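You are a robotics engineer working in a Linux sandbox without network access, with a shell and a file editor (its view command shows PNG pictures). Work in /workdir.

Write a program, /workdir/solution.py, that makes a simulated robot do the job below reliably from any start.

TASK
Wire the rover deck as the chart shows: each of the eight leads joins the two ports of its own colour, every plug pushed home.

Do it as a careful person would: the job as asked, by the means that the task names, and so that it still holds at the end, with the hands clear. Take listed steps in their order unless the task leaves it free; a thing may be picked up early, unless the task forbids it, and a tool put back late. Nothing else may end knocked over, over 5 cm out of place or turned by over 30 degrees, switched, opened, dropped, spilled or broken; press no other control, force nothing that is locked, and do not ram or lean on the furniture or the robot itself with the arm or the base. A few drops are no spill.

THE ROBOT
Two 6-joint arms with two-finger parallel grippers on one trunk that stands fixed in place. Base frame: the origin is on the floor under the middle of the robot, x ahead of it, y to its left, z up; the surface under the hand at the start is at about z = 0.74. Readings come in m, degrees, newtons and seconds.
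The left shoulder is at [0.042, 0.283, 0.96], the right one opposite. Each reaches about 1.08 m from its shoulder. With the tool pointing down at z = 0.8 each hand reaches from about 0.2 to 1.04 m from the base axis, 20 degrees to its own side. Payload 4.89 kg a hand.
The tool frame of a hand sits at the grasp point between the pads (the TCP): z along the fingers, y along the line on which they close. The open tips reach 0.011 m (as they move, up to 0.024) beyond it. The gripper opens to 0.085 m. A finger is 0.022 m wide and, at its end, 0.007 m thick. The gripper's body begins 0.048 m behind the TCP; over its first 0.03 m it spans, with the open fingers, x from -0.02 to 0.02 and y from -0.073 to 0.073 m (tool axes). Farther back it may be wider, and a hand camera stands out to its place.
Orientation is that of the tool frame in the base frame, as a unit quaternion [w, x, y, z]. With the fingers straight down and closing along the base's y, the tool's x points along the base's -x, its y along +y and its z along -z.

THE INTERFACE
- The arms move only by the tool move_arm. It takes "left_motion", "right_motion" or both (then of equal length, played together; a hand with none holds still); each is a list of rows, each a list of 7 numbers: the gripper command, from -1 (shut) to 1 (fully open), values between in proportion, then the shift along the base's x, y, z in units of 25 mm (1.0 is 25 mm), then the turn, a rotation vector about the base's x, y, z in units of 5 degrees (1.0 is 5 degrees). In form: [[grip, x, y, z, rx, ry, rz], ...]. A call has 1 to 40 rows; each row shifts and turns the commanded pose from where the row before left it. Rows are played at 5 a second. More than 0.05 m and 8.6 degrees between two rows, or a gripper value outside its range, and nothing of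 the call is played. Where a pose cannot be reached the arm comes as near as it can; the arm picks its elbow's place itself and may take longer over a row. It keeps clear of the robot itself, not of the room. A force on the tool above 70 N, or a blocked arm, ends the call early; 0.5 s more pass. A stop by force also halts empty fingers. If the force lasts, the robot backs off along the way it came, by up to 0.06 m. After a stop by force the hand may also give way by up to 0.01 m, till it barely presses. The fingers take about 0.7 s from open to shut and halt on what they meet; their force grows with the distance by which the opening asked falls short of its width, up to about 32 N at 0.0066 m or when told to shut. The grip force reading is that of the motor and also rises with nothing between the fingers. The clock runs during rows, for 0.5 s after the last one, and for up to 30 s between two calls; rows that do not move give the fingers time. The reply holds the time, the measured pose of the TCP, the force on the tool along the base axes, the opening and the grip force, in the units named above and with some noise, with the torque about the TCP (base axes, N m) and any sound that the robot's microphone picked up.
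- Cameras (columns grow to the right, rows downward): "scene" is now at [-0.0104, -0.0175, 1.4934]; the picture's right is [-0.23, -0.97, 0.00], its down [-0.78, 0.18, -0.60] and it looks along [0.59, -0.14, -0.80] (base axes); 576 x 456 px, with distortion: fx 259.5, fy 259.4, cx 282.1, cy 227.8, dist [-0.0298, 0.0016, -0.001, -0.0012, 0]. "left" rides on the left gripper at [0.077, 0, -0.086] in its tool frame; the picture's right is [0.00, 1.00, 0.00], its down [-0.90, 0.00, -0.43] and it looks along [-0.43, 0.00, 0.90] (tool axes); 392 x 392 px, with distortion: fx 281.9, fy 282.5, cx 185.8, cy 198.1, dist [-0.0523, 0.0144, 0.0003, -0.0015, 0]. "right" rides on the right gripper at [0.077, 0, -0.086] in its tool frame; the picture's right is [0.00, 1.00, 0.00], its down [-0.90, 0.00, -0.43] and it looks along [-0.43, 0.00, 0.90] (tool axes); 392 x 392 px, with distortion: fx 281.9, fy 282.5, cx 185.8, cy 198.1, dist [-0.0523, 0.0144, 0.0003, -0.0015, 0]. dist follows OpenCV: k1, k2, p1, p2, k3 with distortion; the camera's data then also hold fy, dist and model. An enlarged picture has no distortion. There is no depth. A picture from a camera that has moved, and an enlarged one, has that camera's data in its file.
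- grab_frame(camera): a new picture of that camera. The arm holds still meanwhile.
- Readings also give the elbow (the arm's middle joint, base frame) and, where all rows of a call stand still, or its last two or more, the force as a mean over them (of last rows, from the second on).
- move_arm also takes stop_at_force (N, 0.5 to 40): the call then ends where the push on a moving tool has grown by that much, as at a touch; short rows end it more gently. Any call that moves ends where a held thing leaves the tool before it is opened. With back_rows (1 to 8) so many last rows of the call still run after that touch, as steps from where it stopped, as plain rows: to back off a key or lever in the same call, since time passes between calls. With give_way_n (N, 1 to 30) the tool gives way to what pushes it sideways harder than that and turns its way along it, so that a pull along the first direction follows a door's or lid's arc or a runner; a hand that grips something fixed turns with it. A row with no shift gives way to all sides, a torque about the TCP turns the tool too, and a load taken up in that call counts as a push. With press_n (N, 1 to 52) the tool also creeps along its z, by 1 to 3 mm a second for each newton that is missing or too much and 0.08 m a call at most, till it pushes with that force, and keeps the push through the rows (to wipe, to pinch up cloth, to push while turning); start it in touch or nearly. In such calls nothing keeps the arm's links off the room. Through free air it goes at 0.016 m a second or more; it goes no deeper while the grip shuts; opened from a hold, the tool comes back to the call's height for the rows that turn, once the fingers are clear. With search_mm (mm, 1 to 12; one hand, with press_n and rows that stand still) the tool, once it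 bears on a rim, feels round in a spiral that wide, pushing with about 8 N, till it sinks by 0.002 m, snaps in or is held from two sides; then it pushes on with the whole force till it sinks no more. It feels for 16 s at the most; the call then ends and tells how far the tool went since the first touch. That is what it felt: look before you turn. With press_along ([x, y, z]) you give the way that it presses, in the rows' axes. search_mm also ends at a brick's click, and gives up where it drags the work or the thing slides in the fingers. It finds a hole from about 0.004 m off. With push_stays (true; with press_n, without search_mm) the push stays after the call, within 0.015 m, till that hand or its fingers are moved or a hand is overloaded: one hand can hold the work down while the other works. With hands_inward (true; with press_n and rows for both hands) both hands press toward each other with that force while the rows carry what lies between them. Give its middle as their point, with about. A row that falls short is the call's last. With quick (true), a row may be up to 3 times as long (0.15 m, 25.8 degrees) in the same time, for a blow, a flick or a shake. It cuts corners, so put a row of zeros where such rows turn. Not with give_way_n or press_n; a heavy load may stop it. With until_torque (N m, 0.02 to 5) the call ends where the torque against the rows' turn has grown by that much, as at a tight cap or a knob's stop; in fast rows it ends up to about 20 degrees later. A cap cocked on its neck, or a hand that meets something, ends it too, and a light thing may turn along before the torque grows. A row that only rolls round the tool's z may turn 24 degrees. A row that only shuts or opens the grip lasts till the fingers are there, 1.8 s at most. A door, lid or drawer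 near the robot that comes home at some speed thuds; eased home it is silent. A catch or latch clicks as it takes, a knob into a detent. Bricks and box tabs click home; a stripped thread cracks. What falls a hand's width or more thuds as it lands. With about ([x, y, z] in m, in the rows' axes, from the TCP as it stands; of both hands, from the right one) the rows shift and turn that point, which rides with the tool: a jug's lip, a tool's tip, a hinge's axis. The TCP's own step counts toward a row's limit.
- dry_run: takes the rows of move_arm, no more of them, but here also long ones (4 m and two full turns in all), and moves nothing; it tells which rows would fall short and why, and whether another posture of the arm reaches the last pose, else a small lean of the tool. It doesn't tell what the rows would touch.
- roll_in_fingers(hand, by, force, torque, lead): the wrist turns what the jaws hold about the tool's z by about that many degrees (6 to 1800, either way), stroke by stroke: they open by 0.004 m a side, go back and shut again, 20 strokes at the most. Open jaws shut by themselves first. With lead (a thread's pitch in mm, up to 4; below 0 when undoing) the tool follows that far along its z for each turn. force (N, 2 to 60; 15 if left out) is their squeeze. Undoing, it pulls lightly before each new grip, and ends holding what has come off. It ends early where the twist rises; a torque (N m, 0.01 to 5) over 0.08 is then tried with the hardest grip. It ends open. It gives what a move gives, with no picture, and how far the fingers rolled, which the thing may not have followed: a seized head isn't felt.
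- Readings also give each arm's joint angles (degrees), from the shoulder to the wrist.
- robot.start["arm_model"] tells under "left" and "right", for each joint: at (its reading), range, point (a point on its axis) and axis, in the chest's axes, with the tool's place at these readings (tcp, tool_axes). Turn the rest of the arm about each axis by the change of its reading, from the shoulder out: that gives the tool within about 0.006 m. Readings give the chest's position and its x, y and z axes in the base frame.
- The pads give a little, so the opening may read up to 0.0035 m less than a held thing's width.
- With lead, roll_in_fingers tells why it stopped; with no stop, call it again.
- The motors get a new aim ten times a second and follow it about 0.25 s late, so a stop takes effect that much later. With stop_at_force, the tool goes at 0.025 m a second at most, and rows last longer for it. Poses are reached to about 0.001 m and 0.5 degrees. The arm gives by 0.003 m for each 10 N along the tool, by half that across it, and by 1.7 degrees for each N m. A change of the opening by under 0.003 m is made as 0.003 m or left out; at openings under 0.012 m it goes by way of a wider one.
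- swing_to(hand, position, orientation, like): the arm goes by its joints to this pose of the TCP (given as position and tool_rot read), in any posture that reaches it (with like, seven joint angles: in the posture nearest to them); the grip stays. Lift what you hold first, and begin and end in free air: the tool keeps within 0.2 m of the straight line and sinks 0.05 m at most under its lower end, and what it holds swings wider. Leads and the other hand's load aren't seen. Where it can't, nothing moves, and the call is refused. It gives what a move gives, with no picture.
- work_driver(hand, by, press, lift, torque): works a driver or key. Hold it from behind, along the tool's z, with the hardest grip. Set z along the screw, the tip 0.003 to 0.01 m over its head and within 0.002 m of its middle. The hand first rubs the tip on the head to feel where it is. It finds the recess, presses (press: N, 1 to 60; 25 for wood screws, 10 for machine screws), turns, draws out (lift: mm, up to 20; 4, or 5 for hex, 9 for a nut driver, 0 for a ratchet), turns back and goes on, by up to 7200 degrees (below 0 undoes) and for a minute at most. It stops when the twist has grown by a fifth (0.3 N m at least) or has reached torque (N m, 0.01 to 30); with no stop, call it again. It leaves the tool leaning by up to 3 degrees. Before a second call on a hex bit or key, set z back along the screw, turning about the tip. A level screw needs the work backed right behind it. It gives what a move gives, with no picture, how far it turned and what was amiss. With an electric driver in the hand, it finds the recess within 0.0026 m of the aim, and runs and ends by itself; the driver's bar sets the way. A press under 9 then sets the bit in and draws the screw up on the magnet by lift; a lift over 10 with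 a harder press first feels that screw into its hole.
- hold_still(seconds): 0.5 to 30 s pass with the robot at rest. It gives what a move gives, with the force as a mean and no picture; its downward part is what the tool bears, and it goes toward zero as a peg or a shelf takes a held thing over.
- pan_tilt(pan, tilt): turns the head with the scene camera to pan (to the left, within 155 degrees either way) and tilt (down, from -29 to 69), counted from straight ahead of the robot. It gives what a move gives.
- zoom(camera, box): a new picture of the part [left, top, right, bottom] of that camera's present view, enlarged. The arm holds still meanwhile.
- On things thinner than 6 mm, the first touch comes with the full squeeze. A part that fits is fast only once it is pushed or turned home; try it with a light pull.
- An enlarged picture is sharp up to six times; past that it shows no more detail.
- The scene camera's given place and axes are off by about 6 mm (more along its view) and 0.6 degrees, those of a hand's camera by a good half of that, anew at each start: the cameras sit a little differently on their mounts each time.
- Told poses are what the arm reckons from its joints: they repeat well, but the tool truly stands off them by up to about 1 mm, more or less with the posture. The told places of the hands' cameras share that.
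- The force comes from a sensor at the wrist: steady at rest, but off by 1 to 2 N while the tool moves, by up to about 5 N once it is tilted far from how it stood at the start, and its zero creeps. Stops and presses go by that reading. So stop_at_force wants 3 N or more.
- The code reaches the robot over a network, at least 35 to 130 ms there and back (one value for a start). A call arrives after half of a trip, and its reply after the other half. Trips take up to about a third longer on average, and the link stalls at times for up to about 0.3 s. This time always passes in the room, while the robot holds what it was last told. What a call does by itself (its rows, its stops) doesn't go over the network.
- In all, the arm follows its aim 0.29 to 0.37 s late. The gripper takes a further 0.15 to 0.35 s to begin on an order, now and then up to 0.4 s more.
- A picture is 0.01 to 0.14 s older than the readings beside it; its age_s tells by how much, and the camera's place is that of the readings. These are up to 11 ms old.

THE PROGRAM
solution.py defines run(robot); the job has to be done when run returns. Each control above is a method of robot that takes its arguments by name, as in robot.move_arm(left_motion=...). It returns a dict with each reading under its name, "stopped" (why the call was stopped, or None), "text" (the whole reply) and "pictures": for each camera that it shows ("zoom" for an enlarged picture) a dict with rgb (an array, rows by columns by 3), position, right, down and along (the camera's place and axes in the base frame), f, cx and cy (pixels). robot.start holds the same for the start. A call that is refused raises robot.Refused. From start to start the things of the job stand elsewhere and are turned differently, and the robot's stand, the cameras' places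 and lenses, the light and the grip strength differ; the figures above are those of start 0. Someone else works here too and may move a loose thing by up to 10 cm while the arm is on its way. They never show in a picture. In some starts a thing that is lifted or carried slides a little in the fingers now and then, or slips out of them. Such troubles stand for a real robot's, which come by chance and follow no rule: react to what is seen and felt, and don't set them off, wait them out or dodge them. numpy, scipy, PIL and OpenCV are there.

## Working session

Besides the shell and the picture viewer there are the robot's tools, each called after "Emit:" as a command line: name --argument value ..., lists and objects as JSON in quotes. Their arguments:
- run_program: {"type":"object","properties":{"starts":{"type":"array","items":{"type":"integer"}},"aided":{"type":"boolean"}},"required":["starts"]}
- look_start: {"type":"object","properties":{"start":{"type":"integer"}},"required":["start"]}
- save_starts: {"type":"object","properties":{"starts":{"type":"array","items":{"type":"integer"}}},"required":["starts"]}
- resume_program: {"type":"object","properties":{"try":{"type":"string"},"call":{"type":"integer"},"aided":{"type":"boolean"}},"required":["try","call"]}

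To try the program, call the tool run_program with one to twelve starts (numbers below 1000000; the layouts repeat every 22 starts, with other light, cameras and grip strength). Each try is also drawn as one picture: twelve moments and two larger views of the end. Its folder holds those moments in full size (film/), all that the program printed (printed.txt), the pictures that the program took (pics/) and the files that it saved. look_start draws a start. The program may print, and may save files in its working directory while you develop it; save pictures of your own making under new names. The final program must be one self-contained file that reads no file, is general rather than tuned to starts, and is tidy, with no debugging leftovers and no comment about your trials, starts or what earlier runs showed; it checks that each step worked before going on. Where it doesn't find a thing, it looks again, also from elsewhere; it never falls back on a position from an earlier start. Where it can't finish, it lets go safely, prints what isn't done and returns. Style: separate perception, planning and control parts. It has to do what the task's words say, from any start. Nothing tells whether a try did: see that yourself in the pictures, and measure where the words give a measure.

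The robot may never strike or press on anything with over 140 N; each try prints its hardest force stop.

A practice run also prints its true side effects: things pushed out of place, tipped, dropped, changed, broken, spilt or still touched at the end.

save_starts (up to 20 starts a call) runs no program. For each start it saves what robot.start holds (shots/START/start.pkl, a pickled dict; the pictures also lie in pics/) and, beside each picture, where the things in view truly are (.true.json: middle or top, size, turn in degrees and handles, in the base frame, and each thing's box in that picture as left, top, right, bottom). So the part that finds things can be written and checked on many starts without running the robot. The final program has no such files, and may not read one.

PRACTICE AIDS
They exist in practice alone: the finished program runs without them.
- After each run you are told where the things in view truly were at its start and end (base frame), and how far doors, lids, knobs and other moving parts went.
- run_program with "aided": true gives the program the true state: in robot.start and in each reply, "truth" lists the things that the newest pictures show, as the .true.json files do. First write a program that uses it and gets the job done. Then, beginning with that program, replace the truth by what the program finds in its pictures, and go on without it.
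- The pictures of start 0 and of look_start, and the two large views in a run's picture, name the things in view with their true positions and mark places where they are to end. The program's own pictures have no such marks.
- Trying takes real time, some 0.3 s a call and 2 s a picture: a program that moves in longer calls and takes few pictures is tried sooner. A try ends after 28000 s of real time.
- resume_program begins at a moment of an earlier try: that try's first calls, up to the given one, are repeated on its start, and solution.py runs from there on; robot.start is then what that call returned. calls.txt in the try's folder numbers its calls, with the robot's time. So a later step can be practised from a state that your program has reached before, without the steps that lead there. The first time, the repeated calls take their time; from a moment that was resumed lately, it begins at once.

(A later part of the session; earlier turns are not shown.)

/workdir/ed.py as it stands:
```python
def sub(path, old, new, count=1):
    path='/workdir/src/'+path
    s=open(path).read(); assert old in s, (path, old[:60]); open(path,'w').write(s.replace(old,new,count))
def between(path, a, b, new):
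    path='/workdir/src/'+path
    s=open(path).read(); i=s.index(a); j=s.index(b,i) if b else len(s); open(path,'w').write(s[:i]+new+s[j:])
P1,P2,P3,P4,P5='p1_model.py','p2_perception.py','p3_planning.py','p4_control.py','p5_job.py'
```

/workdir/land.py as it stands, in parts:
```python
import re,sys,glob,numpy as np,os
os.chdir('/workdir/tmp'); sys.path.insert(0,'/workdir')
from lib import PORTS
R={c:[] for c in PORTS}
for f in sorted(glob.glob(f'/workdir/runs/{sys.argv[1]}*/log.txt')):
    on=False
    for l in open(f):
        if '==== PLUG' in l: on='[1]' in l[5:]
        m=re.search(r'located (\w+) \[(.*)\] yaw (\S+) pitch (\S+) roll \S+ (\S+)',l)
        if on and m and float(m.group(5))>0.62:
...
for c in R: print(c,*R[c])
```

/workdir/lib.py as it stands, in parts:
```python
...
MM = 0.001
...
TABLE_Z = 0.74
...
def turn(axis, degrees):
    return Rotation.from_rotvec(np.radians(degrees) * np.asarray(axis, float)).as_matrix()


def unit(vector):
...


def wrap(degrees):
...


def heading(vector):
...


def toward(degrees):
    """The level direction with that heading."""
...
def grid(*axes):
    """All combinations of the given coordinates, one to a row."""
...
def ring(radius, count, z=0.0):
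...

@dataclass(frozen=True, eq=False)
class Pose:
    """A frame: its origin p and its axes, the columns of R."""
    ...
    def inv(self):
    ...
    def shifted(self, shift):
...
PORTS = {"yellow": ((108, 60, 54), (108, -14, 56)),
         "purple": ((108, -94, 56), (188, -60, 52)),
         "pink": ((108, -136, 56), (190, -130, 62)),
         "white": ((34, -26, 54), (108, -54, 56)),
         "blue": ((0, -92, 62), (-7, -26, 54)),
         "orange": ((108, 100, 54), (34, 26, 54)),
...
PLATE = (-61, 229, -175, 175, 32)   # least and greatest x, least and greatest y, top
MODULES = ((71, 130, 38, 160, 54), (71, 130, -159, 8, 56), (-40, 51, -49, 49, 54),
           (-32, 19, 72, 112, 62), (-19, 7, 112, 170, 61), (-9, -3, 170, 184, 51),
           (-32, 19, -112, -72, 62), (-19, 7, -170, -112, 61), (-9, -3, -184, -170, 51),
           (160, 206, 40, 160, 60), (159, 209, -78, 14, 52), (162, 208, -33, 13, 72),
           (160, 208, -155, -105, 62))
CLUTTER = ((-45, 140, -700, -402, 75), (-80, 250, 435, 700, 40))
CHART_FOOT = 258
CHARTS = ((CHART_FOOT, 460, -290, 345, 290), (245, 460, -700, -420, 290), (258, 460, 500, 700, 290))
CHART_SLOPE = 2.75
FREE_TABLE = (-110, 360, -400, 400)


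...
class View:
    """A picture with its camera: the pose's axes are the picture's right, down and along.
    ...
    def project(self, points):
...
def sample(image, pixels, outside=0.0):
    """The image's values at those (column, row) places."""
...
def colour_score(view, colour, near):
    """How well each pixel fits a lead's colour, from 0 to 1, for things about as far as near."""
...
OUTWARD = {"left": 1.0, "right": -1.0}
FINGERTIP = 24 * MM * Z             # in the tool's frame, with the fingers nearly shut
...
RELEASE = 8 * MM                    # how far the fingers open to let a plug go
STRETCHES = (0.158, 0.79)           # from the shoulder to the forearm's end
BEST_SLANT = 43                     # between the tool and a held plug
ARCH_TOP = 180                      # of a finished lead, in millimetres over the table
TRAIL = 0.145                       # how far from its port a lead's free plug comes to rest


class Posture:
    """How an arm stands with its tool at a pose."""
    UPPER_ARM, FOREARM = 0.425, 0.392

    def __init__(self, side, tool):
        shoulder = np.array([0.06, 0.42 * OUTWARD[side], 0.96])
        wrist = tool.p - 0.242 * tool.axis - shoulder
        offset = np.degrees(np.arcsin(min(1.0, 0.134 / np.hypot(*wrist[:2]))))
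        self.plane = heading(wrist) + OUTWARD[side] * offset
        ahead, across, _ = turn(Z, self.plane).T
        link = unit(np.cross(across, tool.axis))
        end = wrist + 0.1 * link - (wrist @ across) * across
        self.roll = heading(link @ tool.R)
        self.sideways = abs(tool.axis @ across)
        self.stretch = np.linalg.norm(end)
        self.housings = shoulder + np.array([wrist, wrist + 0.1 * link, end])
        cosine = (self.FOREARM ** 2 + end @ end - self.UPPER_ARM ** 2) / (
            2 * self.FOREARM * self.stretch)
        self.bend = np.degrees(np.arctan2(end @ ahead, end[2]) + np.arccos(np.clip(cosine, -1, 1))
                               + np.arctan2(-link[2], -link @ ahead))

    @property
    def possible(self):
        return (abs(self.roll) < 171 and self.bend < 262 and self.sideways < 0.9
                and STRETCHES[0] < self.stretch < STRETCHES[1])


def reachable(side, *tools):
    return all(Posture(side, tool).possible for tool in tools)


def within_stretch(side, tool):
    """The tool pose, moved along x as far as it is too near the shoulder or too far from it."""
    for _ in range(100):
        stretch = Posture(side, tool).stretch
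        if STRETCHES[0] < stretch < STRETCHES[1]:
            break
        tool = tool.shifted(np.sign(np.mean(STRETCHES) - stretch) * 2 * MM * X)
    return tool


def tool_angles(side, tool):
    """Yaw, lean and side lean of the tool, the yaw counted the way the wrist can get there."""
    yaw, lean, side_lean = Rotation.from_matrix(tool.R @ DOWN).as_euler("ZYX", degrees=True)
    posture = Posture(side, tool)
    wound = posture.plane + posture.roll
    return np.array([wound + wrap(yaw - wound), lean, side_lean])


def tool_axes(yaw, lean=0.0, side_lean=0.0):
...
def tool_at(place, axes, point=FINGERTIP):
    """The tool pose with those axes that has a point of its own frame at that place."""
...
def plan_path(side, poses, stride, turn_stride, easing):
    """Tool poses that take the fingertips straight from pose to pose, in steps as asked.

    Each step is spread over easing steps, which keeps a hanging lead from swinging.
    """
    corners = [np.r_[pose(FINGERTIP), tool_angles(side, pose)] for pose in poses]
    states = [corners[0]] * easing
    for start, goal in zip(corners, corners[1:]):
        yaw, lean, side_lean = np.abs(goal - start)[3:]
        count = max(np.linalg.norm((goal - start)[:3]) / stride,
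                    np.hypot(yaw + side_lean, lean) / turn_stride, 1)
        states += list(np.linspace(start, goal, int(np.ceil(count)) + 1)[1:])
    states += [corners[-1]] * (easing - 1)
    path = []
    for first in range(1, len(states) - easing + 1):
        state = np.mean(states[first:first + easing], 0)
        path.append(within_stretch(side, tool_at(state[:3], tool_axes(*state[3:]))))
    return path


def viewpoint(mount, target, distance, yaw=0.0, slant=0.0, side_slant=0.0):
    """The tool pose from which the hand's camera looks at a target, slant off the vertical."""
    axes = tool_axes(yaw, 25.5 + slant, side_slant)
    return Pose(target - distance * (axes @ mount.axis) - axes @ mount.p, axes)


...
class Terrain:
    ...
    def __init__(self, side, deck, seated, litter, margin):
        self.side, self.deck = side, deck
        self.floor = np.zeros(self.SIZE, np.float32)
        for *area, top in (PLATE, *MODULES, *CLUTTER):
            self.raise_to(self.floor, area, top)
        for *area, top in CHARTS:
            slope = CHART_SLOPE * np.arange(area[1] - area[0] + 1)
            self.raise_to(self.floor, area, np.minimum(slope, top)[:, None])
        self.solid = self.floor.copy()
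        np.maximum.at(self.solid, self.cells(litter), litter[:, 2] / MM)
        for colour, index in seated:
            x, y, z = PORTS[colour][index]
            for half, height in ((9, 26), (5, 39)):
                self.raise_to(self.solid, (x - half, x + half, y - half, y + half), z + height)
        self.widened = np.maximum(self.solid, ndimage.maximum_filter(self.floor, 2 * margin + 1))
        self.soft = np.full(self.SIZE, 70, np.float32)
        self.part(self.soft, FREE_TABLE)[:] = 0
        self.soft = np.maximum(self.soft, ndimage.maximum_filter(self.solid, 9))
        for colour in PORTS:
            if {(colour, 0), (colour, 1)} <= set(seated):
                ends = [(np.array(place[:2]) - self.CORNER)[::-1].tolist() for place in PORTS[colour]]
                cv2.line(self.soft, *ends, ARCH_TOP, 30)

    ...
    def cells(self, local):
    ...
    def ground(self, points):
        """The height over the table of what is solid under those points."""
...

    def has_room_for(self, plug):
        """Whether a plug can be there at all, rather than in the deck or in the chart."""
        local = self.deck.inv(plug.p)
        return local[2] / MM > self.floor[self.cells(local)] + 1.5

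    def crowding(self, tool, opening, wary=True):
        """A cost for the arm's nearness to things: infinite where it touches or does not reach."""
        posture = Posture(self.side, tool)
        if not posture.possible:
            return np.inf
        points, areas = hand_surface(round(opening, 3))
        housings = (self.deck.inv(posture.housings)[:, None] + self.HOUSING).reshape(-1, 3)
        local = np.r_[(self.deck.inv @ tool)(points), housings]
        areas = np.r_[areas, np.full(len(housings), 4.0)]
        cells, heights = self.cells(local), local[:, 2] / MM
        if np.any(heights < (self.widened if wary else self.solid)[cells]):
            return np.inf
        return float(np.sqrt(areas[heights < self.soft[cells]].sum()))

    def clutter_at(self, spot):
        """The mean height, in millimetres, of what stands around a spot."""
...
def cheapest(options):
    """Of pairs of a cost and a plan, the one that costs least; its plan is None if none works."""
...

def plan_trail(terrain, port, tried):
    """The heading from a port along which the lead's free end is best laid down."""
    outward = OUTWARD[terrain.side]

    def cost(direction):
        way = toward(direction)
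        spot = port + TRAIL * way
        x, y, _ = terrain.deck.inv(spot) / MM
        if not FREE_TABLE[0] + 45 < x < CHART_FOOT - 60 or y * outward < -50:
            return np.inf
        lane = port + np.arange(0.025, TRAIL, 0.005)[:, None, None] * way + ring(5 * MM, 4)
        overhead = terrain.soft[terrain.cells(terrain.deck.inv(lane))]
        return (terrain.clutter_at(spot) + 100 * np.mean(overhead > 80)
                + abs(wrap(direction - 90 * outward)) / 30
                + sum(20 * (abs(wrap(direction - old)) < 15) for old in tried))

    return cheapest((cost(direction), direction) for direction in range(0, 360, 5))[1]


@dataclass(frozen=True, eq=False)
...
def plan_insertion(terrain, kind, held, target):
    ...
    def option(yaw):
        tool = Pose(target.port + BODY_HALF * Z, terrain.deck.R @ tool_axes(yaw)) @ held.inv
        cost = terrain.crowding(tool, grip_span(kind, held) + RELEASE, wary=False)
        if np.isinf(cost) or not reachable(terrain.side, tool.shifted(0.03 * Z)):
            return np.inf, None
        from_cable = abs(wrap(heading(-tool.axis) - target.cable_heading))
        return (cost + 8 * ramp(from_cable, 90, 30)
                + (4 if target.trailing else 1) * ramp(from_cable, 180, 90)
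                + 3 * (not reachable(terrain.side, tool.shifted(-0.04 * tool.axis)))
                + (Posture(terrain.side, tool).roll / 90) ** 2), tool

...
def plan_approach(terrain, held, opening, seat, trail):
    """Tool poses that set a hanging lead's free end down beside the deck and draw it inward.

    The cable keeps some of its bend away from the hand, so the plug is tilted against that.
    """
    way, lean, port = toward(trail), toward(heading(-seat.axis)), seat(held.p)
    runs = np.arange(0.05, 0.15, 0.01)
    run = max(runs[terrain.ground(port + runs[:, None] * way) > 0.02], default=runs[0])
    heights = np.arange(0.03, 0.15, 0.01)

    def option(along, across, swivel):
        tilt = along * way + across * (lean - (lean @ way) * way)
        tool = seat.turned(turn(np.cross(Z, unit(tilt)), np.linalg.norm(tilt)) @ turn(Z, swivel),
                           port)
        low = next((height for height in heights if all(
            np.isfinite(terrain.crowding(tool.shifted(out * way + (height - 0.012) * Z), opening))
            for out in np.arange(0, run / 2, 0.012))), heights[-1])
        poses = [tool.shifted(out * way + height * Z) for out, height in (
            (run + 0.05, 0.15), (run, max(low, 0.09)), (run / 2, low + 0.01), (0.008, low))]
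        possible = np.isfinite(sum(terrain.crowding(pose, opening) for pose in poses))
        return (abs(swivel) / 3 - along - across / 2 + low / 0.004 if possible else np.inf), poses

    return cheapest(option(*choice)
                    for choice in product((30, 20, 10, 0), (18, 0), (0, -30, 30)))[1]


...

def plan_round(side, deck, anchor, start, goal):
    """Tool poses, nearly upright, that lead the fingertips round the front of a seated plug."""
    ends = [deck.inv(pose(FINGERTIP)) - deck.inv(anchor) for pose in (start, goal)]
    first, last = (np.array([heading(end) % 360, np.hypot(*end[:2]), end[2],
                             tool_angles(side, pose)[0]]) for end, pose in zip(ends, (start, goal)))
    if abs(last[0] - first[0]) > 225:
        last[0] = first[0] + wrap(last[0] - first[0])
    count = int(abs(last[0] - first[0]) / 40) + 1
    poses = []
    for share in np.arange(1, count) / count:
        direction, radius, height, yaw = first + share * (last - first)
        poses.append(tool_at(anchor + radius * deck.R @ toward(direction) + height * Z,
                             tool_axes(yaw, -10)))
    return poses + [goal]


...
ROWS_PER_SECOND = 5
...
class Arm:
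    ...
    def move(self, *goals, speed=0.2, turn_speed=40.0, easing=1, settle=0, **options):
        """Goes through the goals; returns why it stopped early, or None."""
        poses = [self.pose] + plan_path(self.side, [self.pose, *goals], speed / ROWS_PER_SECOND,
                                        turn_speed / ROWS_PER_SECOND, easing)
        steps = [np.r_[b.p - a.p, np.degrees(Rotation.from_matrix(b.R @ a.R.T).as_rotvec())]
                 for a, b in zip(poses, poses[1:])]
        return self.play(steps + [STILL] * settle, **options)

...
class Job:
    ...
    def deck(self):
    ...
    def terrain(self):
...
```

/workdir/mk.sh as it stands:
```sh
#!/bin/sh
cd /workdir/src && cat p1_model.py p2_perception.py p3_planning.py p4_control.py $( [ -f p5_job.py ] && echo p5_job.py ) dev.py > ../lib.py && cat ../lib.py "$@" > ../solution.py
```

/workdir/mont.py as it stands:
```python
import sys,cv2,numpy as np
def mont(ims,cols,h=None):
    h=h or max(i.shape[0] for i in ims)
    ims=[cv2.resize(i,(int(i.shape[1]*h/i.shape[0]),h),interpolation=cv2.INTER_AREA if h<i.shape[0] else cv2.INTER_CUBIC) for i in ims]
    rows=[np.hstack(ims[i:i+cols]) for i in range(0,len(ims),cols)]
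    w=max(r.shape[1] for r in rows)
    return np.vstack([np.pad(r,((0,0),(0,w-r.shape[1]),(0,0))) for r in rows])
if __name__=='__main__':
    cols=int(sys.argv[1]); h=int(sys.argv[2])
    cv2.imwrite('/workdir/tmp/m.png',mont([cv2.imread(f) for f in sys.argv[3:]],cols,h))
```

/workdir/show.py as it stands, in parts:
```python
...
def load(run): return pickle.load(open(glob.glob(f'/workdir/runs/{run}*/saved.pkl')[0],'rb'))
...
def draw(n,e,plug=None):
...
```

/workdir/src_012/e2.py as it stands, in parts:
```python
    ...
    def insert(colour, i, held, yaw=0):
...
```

View /workdir/tmp/m.png

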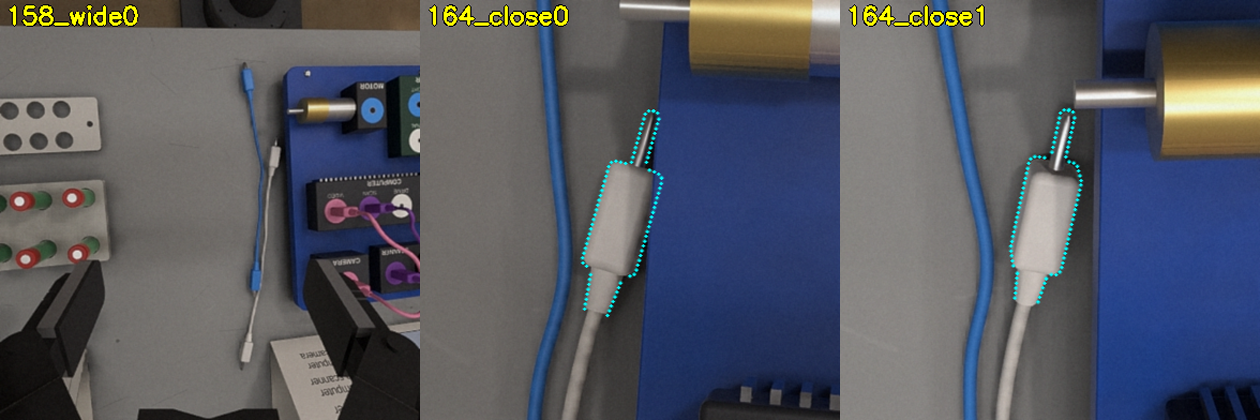

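```bash
cd /workdir && cp -r src src_016 && cat > /tmp/e1.py <<'EOF'
import sys; sys.path.insert(0,'/workdir')
from ed import *
sub(P1,'''CHART_SLOPE = 2.75
''','''CHART_SLOPE = 2.75
WALL = (455, 549, -700, 700, 2000)
''')
between(P3,'class Posture:','def tool_angles','''class Posture:
    """How an arm stands with its tool at a pose, while the other arm is parked."""
    UPPER_ARM, FOREARM = 0.425, 0.392

    def __init__(self, side, tool):
        shoulder = np.array([0.06, 0.42 * OUTWARD[side], 0.96])
        other_shoulder = np.array([0.19, -0.39 * OUTWARD[side]])
        wrist = tool.p - 0.242 * tool.axis - shoulder
        radius = np.hypot(*wrist[:2])
        self.plane = heading(wrist) + OUTWARD[side] * np.degrees(np.arcsin(min(1.0, 0.134 / radius)))
        ahead, across, _ = turn(Z, self.plane).T
        link = unit(np.cross(across, tool.axis))
        end = wrist + 0.1 * link - (wrist @ across) * across
        stretch = np.linalg.norm(end)
        cosine = (self.FOREARM ** 2 + stretch ** 2 - self.UPPER_ARM ** 2) / (
            2 * self.FOREARM * stretch)
        bend = np.degrees(np.arctan2(end @ ahead, end[2]) + np.arccos(np.clip(cosine, -1, 1))
                          + np.arctan2(-link[2], -link @ ahead))
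        self.roll = heading(link @ tool.R)
        self.housings = shoulder + np.array([wrist, wrist + 0.1 * link, end])
        self.cramped = bool(stretch < 0.158 or radius < 0.19 or np.linalg.norm(
            self.housings[:, :2] - other_shoulder, axis=1).min() < 0.17)
        self.stretched = bool(stretch > 0.79)
        self.possible = (abs(self.roll) < 171 and bend < 262 and abs(tool.axis @ across) < 0.9
                         and not self.cramped and not self.stretched)


def reachable(side, *tools):
    return all(Posture(side, tool).possible for tool in tools)


def within_stretch(side, tool):
    """The tool pose, moved along x as far as it is too near a shoulder or too far out."""
    for _ in range(150):
        posture = Posture(side, tool)
        if posture.cramped == posture.stretched:
            break
        tool = tool.shifted((posture.cramped - posture.stretched) * 2 * MM * X)
    return tool


''')
sub(P3,'''STRETCHES = (0.158, 0.79)           # from the shoulder to the forearm's end
''','')
sub(P3,'''TRAIL = 0.145                       # how far from its port a lead's free plug comes to rest
''','')
between(P3,'    path = []\n    for first in range(1, len(states)','def viewpoint','''    path = [poses[0]]
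    for first in range(1, len(states) - easing + 1):
        state = np.mean(states[first:first + easing], 0)
        tool = within_stretch(side, tool_at(state[:3], tool_axes(*state[3:])))
        detour = int(np.linalg.norm(tool.p - path[-1].p) / LONGEST_ROW)
        path += [Pose(place, tool.R) for place in np.linspace(path[-1].p, tool.p, detour + 2)[1:]]
    return path


''')
sub(P3,'''BEST_SLANT =''','''LONGEST_ROW = 0.048
BEST_SLANT =''')
sub(P4,'''        poses = [self.pose] + plan_path(self.side, [self.pose, *goals], speed / ROWS_PER_SECOND,
                                        turn_speed / ROWS_PER_SECOND, easing)
''','''        poses = plan_path(self.side, [self.pose, *goals], speed / ROWS_PER_SECOND,
                          turn_speed / ROWS_PER_SECOND, easing)
''')
sub(P3,'(PLATE, *MODULES, *CLUTTER):','(PLATE, *MODULES, *CLUTTER, WALL):')
between(P3,'    def has_room_for','    def crowding','''    def has_room_for(self, plug):
        """Whether a plug can be there at all, rather than in the deck or drawn on the chart."""
        local = self.deck.inv(plug.p)
        x, _, z = local / MM
        return z > self.floor[self.cells(local)] + 1.5 or (x > PLATE[1] and z < 14)

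    def run(self, port, way):
        """How far the deck goes on from a port that way."""
        runs = np.arange(0.05, 0.15, 0.01)
        return max(runs[self.ground(port + runs[:, None] * way) > 0.02], default=runs[0])

    def landing(self, port, direction):
        """Where a lead's free plug comes to rest when it trails from a port along that heading."""
        way = toward(direction)
        return np.r_[(port + min(self.run(port, way) + 0.07, 0.18) * way)[:2], TABLE_Z]

''')
between(P3,'def plan_trail','@dataclass(frozen=True, eq=False)\nclass Target','''def plan_trail(terrain, port, tried):
    """The heading from a port along which the lead's free end is best laid down."""
    outward = OUTWARD[terrain.side]

    def cost(direction):
        spot = terrain.landing(port, direction)
        x, y, _ = terrain.deck.inv(spot) / MM
        if not FREE_TABLE[0] + 45 < x < CHART_FOOT - 60 or y * outward < -50:
            return np.inf
        lane = np.linspace(port, spot, 30)[5:, None] + ring(5 * MM, 4)
        overhead = terrain.soft[terrain.cells(terrain.deck.inv(lane))]
        return (terrain.clutter_at(spot) + 100 * np.mean(overhead > 80)
                + abs(wrap(direction - 90 * outward)) / 10
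                + sum(20 * (abs(wrap(direction - old)) < 15) for old in tried))

    return cheapest((cost(direction), direction) for direction in range(0, 360, 5))[1]


''')
sub(P3,'''                + 3 * (not reachable(terrain.side, tool.shifted(-0.04 * tool.axis)))
''','')
sub(P3,'''    runs = np.arange(0.05, 0.15, 0.01)
    run = max(runs[terrain.ground(port + runs[:, None] * way) > 0.02], default=runs[0])
    heights =''','''    run = terrain.run(port, way)
    heights =''')
sub(P3,'''def plan_round(''','''def plan_withdrawal(side, tool):
    """Tool poses that draw the fingers back from what they have let go, and right the hand."""
    yaw, lean, side_lean = tool_angles(side, tool)
    return [tool_at(tool(FINGERTIP - back * Z) + up * Z, tool_axes(yaw, share * lean, side_lean))
            for back, up, share in ((0.05, 0, 0.75), (0.07, 0.05, 0.5))]


def plan_round(''')
EOF
python3 /tmp/e1.py && ./mk.sh && OMP_NUM_THREADS=1 python3 t_plan.py 2; python3 land.py 016
```

```text
deck (0.371, 0.078)
yellow0 90: 2@-90 2@-90 13@105 tilt 30 low 37 0s || yellow1 90: 1@-180 1@-180 inf@None grasp 2.8 0s
purple0 270: 4@-180 4@-180 inf@None 13@-90 tilt 35 low 32 0s || purple1 -157: 17@-180 18@-180 inf@None 5@-90 grasp 3.3 0s
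pink0 270: 4@-180 4@-180 inf@None 13@-90 tilt 35 low 22 0s || pink1 -176: 21@-180 21@-180 inf@None 2@-90 grasp -8.5 0s
white0 270: 3@105 4@135 7@150 tilt 30 low 37 0s || white1 159: 9@-180 9@-180 inf@None grasp inf 0s
blue0 270: 4@150 5@135 5@120 tilt 34 low 28 0s || blue1 -84: 1@-180 2@120 9@135 grasp 1.1 1s
orange0 90: 4@-180 4@-180 13@120 tilt 30 low 33 0s || orange1 45: 1@150 1@150 inf@None grasp 1.0 1s
red0 90: 6@165 5@-180 13@120 tilt 30 low 21 0s || red1 176: 3@75 3@75 3@75 grasp 1.1 1s
green0 90: 3@-150 6@-150 9@-120 tilt 34 low 33 0s || green1 84: 1@-180 6@-180 10@-165 grasp 1.1 0s
deck (0.378, -0.132)
yellow0 90: 3@-90 3@-90 12@90 tilt 30 low 37 0s || yellow1 90: 1@-180 1@-180 inf@None grasp 3.1 0s
purple0 270: 4@-180 4@-180 inf@None 14@-90 tilt 30 low 33 0s || purple1 -157: 17@-180 18@-180 inf@None 5@-90 grasp 3.2 0s
pink0 270: 4@-180 4@-180 inf@None 14@-90 tilt 30 low 33 0s || pink1 -176: 21@-180 21@-180 inf@None 3@-90 grasp -7.8 0s
white0 270: 2@105 3@135 6@150 tilt 30 low 37 0s || white1 159: 9@-180 9@-180 inf@None grasp inf 0s
blue0 270: 3@150 5@135 4@120 tilt 30 low 36 0s || blue1 -84: 1@-180 2@120 3@120 grasp 1.8 1s
orange0 90: 4@-180 4@-180 13@90 tilt 35 low 42 0s || orange1 45: 1@150 1@150 13@150 grasp 1.0 1s
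red0 90: 6@165 6@-180 13@90 tilt 35 low 40 0s || red1 176: 2@75 2@75 2@90 grasp 1.0 1s
green0 90: 4@-150 7@-150 10@-135 tilt 34 low 28 0s || green1 84: 1@-180 6@-180 10@-165 grasp 1.1 1s
yellow 184@86/z10/p25 182@92/z10/p26 183@84/z10/p27 183@86/z9/p25 183@90/z10/p25 186@87/z10/p27 182@82/z10/p26 183@82/z10/p25
purple 147@275/z14/p44 157@296/z8/p22 155@280/z7/p18 137@278/z7/p15 154@274/z6/p11 137@280/z8/p23 135@281/z14/p41 147@275/z7/p16
pink 155@282/z4/p8 111@299/z10/p16 113@288/z10/p14 159@279/z5/p10 105@293/z8/p22 105@285/z8/p21 100@301/z6/p12 90@302/z3/p-0
white 184@244/z15/p40 179@227/z12/p32 184@247/z15/p40 172@196/z-2/p57 187@266/z12/p33 181@228/z13/p31 167@212/z11/p35
blue 142@276/z13/p38 172@270/z9/p27 171@268/z9/p25 159@275/z11/p33 148@281/z8/p12 168@268/z8/p25
orange 134@77/z10/p23 131@78/z9/p25 140@62/z12/p32 126@72/z13/p32
red 124@73/z5/p3 123@73/z5/p-1 131@67/z6/p12 115@74/z5/p2
green 170@84/z9/p26 163@87/z9/p19 166@83/z7/p11 166@82/z8/p12
```

```bash
cd /workdir && cat show.py | head -40; cat > t_col.py <<'EOF'
import os,sys,pickle,glob
os.chdir('/workdir/tmp'); sys.path.insert(0,'/workdir')
from lib import *
for f in sorted(glob.glob('/workdir/runs/01[2-6]*/saved.pkl')):
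    d=pickle.load(open(f,'rb')); out=[]
    for n,p in d.items():
        if 'mown' not in n: continue
        v=View(p,gains=p['gains']); v.pose=Pose(*p['pose']); plug=Pose(*p['plug'])
        px=v.project(plug(grid([-2*MM,2*MM],[-2*MM,2*MM],np.arange(-10,11,2)*MM)))
        s={c:sample(colour_score(v,c,plug.p),px).mean() for c in PORTS}
        own=s.pop(p['colour']); c=max(s,key=s.get)
        out.append('%s %.2f/%s %.2f'%(p['colour'][:2],own,c[:2],s[c]))
    print(f[14:26],*out,sep=' | ')
EOF
python3 t_col.py
```

```text
import sys,pickle,cv2,glob,re,os
os.chdir('/workdir/tmp'); sys.path.insert(0,'/workdir')
from mont import mont
from lib import *
def load(run): return pickle.load(open(glob.glob(f'/workdir/runs/{run}*/saved.pkl')[0],'rb'))
def mkview(e):
    v=View(e,gains=e['gains']); v.pose=Pose(*e['pose']); return v
def draw(n,e,plug=None):
    im=e['rgb'][...,::-1].copy()
    plug=plug or (Pose(*e['plug']) if e.get('plug') is not None else None)
    if plug is not None:
        v=mkview(e); pts,_=outline(plug_parts(KINDS[e['colour']]),plug,v)
        for u in v.project(plug(np.r_[pts,[KINDS[e['colour']].tip]])): cv2.circle(im,(int(u[0]*8),int(u[1]*8)),8,(255,255,0),-1,cv2.LINE_AA,3)
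    cv2.putText(im,n,(5,22),0,0.75,(0,0,0),4); cv2.putText(im,n,(5,22),0,0.75,(0,255,255),2); return im
if __name__=='__main__':
    d=load(sys.argv[1]); pat=sys.argv[4] if len(sys.argv)>4 else ''
    lo,hi=(int(sys.argv[5]),int(sys.argv[6])) if len(sys.argv)>5 else (0,1e9)
    ims=[draw(n,d[n]) for n in d if re.search(pat,n) and lo<=int(n.split('_')[0])<=hi]
    cv2.imwrite('/workdir/tmp/m.png',mont(ims,int(sys.argv[2]),int(sys.argv[3])))
012_start1/s | ye 1.00/pu 0.00 | ye 1.00/pu 0.00 | ye 1.00/pu 0.00 | ye 1.00/pu 0.00 | ye 1.00/pu 0.00 | ye 1.00/pu 0.00 | ye 1.00/pu 0.00 | ye 0.98/pu 0.00 | ye 1.00/pu 0.00 | ye 1.00/pu 0.00 | ye 0.99/pu 0.00 | ye 1.00/pu 0.00 | ye 1.00/pu 0.00 | ye 1.00/pu 0.00 | ye 1.00/pu 0.00 | ye 1.00/pu 0.00 | ye 1.00/pu 0.00 | ye 1.00/pu 0.00 | ye 1.00/pu 0.00 | pu 1.00/ye 0.00 | pu 0.65/wh 0.22 | pu 0.64/wh 0.21 | pu 1.00/ye 0.00 | pu 1.00/ye 0.00 | pu 0.95/wh 0.04 | pu 1.00/ye 0.00 | pu 1.00/ye 0.00 | pu 1.00/ye 0.00 | pu 1.00/ye 0.00 | pi 1.00/ye 0.00 | pi 1.00/ye 0.00 | pi 1.00/ye 0.00 | pi 1.00/ye 0.00 | pi 1.00/re 0.00 | pi 1.00/ye 0.00 | pi 1.00/ye 0.00 | pi 1.00/ye 0.00 | pi 1.00/ye 0.00 | pi 1.00/ye 0.00 | pi 1.00/ye 0.00 | pi 1.00/ye 0.00 | pi 1.00/ye 0.00 | pi 1.00/ye 0.00 | pi 1.00/ye 0.00 | bl 1.00/ye 0.00 | bl 1.00/ye 0.00 | bl 1.00/ye 0.00 | bl 1.00/ye 0.00 | bl 1.00/ye 0.00 | bl 1.00/ye 0.00 | bl 1.00/ye 0.00 | bl 1.00/ye 0.00 | bl 1.00/ye 0.00 | bl 1.00/ye 0.00 | bl 1.00/ye 0.00 | bl 1.00/ye 0.00 | or 1.00/ye 0.00 | or 1.00/ye 0.00 | or 1.00/ye 0.00 | or 1.00/ye 0.00 | or 1.00/ye 0.00 | or 1.00/ye 0.00 | or 1.00/ye 0.00 | or 1.00/ye 0.00 | or 1.00/ye 0.00 | or 1.00/ye 0.00 | or 1.00/ye 0.00 | or 1.00/ye 0.00 | or 1.00/ye 0.00 | or 1.00/ye 0.00 | or 1.00/ye 0.00 | or 1.00/ye 0.00 | or 1.00/ye 0.00 | or 1.00/ye 0.00 | or 1.00/ye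 0.00 | or 1.00/ye 0.00 | re 1.00/ye 0.00 | re 1.00/ye 0.00 | re 1.00/ye 0.00 | re 1.00/ye 0.00 | re 1.00/ye 0.00 | re 1.00/ye 0.00 | re 1.00/ye 0.00 | re 1.00/ye 0.00 | re 1.00/ye 0.00 | re 1.00/ye 0.00 | re 1.00/ye 0.00 | re 1.00/ye 0.00 | re 1.00/ye 0.00 | re 1.00/ye 0.00 | re 1.00/ye 0.00 | re 1.00/ye 0.00 | re 1.00/ye 0.00 | gr 1.00/ye 0.00 | gr 1.00/ye 0.00 | gr 1.00/ye 0.00 | gr 1.00/ye 0.00 | gr 1.00/ye 0.00 | gr 1.00/ye 0.00 | gr 1.00/ye 0.00 | gr 0.99/ye 0.00
012_start2/s | ye 1.00/pu 0.00 | ye 1.00/pu 0.00 | pu 1.00/ye 0.00 | pu 1.00/ye 0.00 | pu 1.00/ye 0.00 | pu 1.00/ye 0.00 | pu 0.99/ye 0.00 | pi 1.00/ye 0.00 | wh 0.11/ye 0.00 | wh 0.14/ye 0.00
012_start30/ | ye 1.00/pu 0.00 | pu 1.00/ye 0.00 | pu 1.00/ye 0.00 | pu 1.00/ye 0.00 | pu 1.00/ye 0.00 | pu 0.94/ye 0.00 | pu 0.98/ye 0.00 | pu 1.00/ye 0.00 | pu 0.98/ye 0.00 | pu 0.99/ye 0.00 | pu 0.99/ye 0.00 | pu 1.00/ye 0.00 | pu 1.00/ye 0.00 | pu 1.00/ye 0.00 | pu 1.00/ye 0.00 | pu 1.00/ye 0.00 | pu 1.00/ye 0.00 | pu 1.00/ye 0.00 | pu 0.94/ye 0.00 | pu 0.82/ye 0.00 | pi 1.00/re 0.00 | pi 1.00/ye 0.00 | pi 1.00/ye 0.00 | pi 1.00/ye 0.00 | pi 1.00/ye 0.00 | pi 1.00/ye 0.00 | pi 1.00/ye 0.00 | pi 1.00/ye 0.00 | pi 1.00/ye 0.00 | pi 1.00/ye 0.00 | wh 0.17/ye 0.00 | wh 0.12/ye 0.00 | wh 0.00/ye 0.00 | wh 0.22/ye 0.00 | wh 0.21/ye 0.00 | wh 0.00/ye 0.00 | wh 0.16/ye 0.00 | wh 0.21/ye 0.00 | wh 0.18/ye 0.00 | wh 0.02/ye 0.00 | wh 0.01/ye 0.00
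012_start4/s | ye 1.00/pu 0.00 | pu 1.00/ye 0.00 | pi 1.00/ye 0.00 | pi 1.00/ye 0.00 | wh 0.12/ye 0.00 | wh 0.01/ye 0.00 | wh 0.00/ye 0.00 | bl 1.00/ye 0.00 | bl 1.00/ye 0.00 | bl 1.00/ye 0.00 | bl 1.00/ye 0.00 | bl 1.00/ye 0.00 | or 1.00/ye 0.00 | re 1.00/ye 0.00 | gr 1.00/ye 0.00 | gr 0.73/ye 0.00
013_start2/s
014_start4/s
015_start2/s
016_start1/s | ye 1.00/pu 0.00 | pu 1.00/ye 0.00 | pi 1.00/ye 0.00 | wh 0.00/ye 0.00 | bl 1.00/ye 0.00 | or 1.00/ye 0.00 | gr 1.00/ye 0.00
016_start12/ | ye 1.00/pu 0.00 | pu 1.00/ye 0.00 | pi 1.00/ye 0.00 | wh 0.03/ye 0.00 | bl 1.00/ye 0.00
016_start13/ | ye 1.00/pu 0.00 | pu 1.00/ye 0.00 | wh 0.08/ye 0.00 | bl 1.00/ye 0.00 | or 1.00/ye 0.00 | gr 1.00/ye 0.00
016_start17/ | ye 1.00/pu 0.00 | pu 1.00/ye 0.00 | pu 1.00/ye 0.00 | pi 1.00/re 0.00 | wh 0.11/ye 0.00 | wh 0.00/ye 0.00
016_start2/s | ye 1.00/pu 0.00 | pu 1.00/ye 0.00 | pi 1.00/ye 0.00 | bl 1.00/ye 0.00 | or 1.00/ye 0.00 | re 1.00/ye 0.00 | gr 1.00/ye 0.00
016_start3/s | ye 1.00/pu 0.00 | pu 1.00/ye 0.00 | pi 1.00/ye 0.00 | wh 0.08/ye 0.00 | bl 1.00/ye 0.00 | bl 1.00/ye 0.00 | or 1.00/ye 0.00 | gr 1.00/ye 0.00
016_start30/ | ye 1.00/pu 0.00 | pu 1.00/ye 0.00 | pi 1.00/ye 0.00 | wh 0.00/ye 0.00 | bl 1.00/ye 0.00
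016_start4/s | ye 1.00/pu 0.00 | pu 1.00/ye 0.00 | pi 1.00/ye 0.00 | pi 1.00/ye 0.00 | pi 1.00/ye 0.00 | pi 1.00/ye 0.00
```

```bash
cd /workdir && cat > t_wh.py <<'EOF'
from show import *
ims=[]
for f in sorted(glob.glob('/workdir/runs/016*/saved.pkl')):
    d=pickle.load(open(f,'rb'))
    ims+=[draw(f[23:-10]+n[:6],p) for n,p in d.items() if '_m' in n and p['colour']=='white']
cv2.imwrite('/workdir/tmp/m.png',mont(ims,6,280))
EOF
python3 t_wh.py; for s in 1 12 13 17 3 30; do awk '/==== PLUG/{c=$4} /\] measured/ && c=="white"{print}' runs/016_start$s/log.txt; done
```

```text
[197] measured c(-3.7,24.5) a45 r0 -> c(-1.9,22.1) a45 r0 [0.02 0.28]
[191] measured c(-2.2,22.0) a40 r0 -> c(-0.6,20.7) a40 r0 [0.06 0.24]
[248] measured c(-3.7,24.5) a45 r0 -> c(-3.1,23.7) a48 r0 [0.24 0.43]
[299] measured c(-6.0,26.9) a45 r0 -> c(-6.2,25.5) a42 r0 [0.31 0.42]
[330] measured c(-1.4,22.3) a45 r0 -> c(-0.6,20.4) a51 r0 [0.12 0.19]
[213] measured c(-2.9,21.6) a35 r0 -> c(-0.5,20.8) a35 r0 [0.25 0.32]
[215] measured c(-2.9,21.6) a35 r0 -> c(-4.2,20.7) a35 r0 [-0.02  0.16]
```

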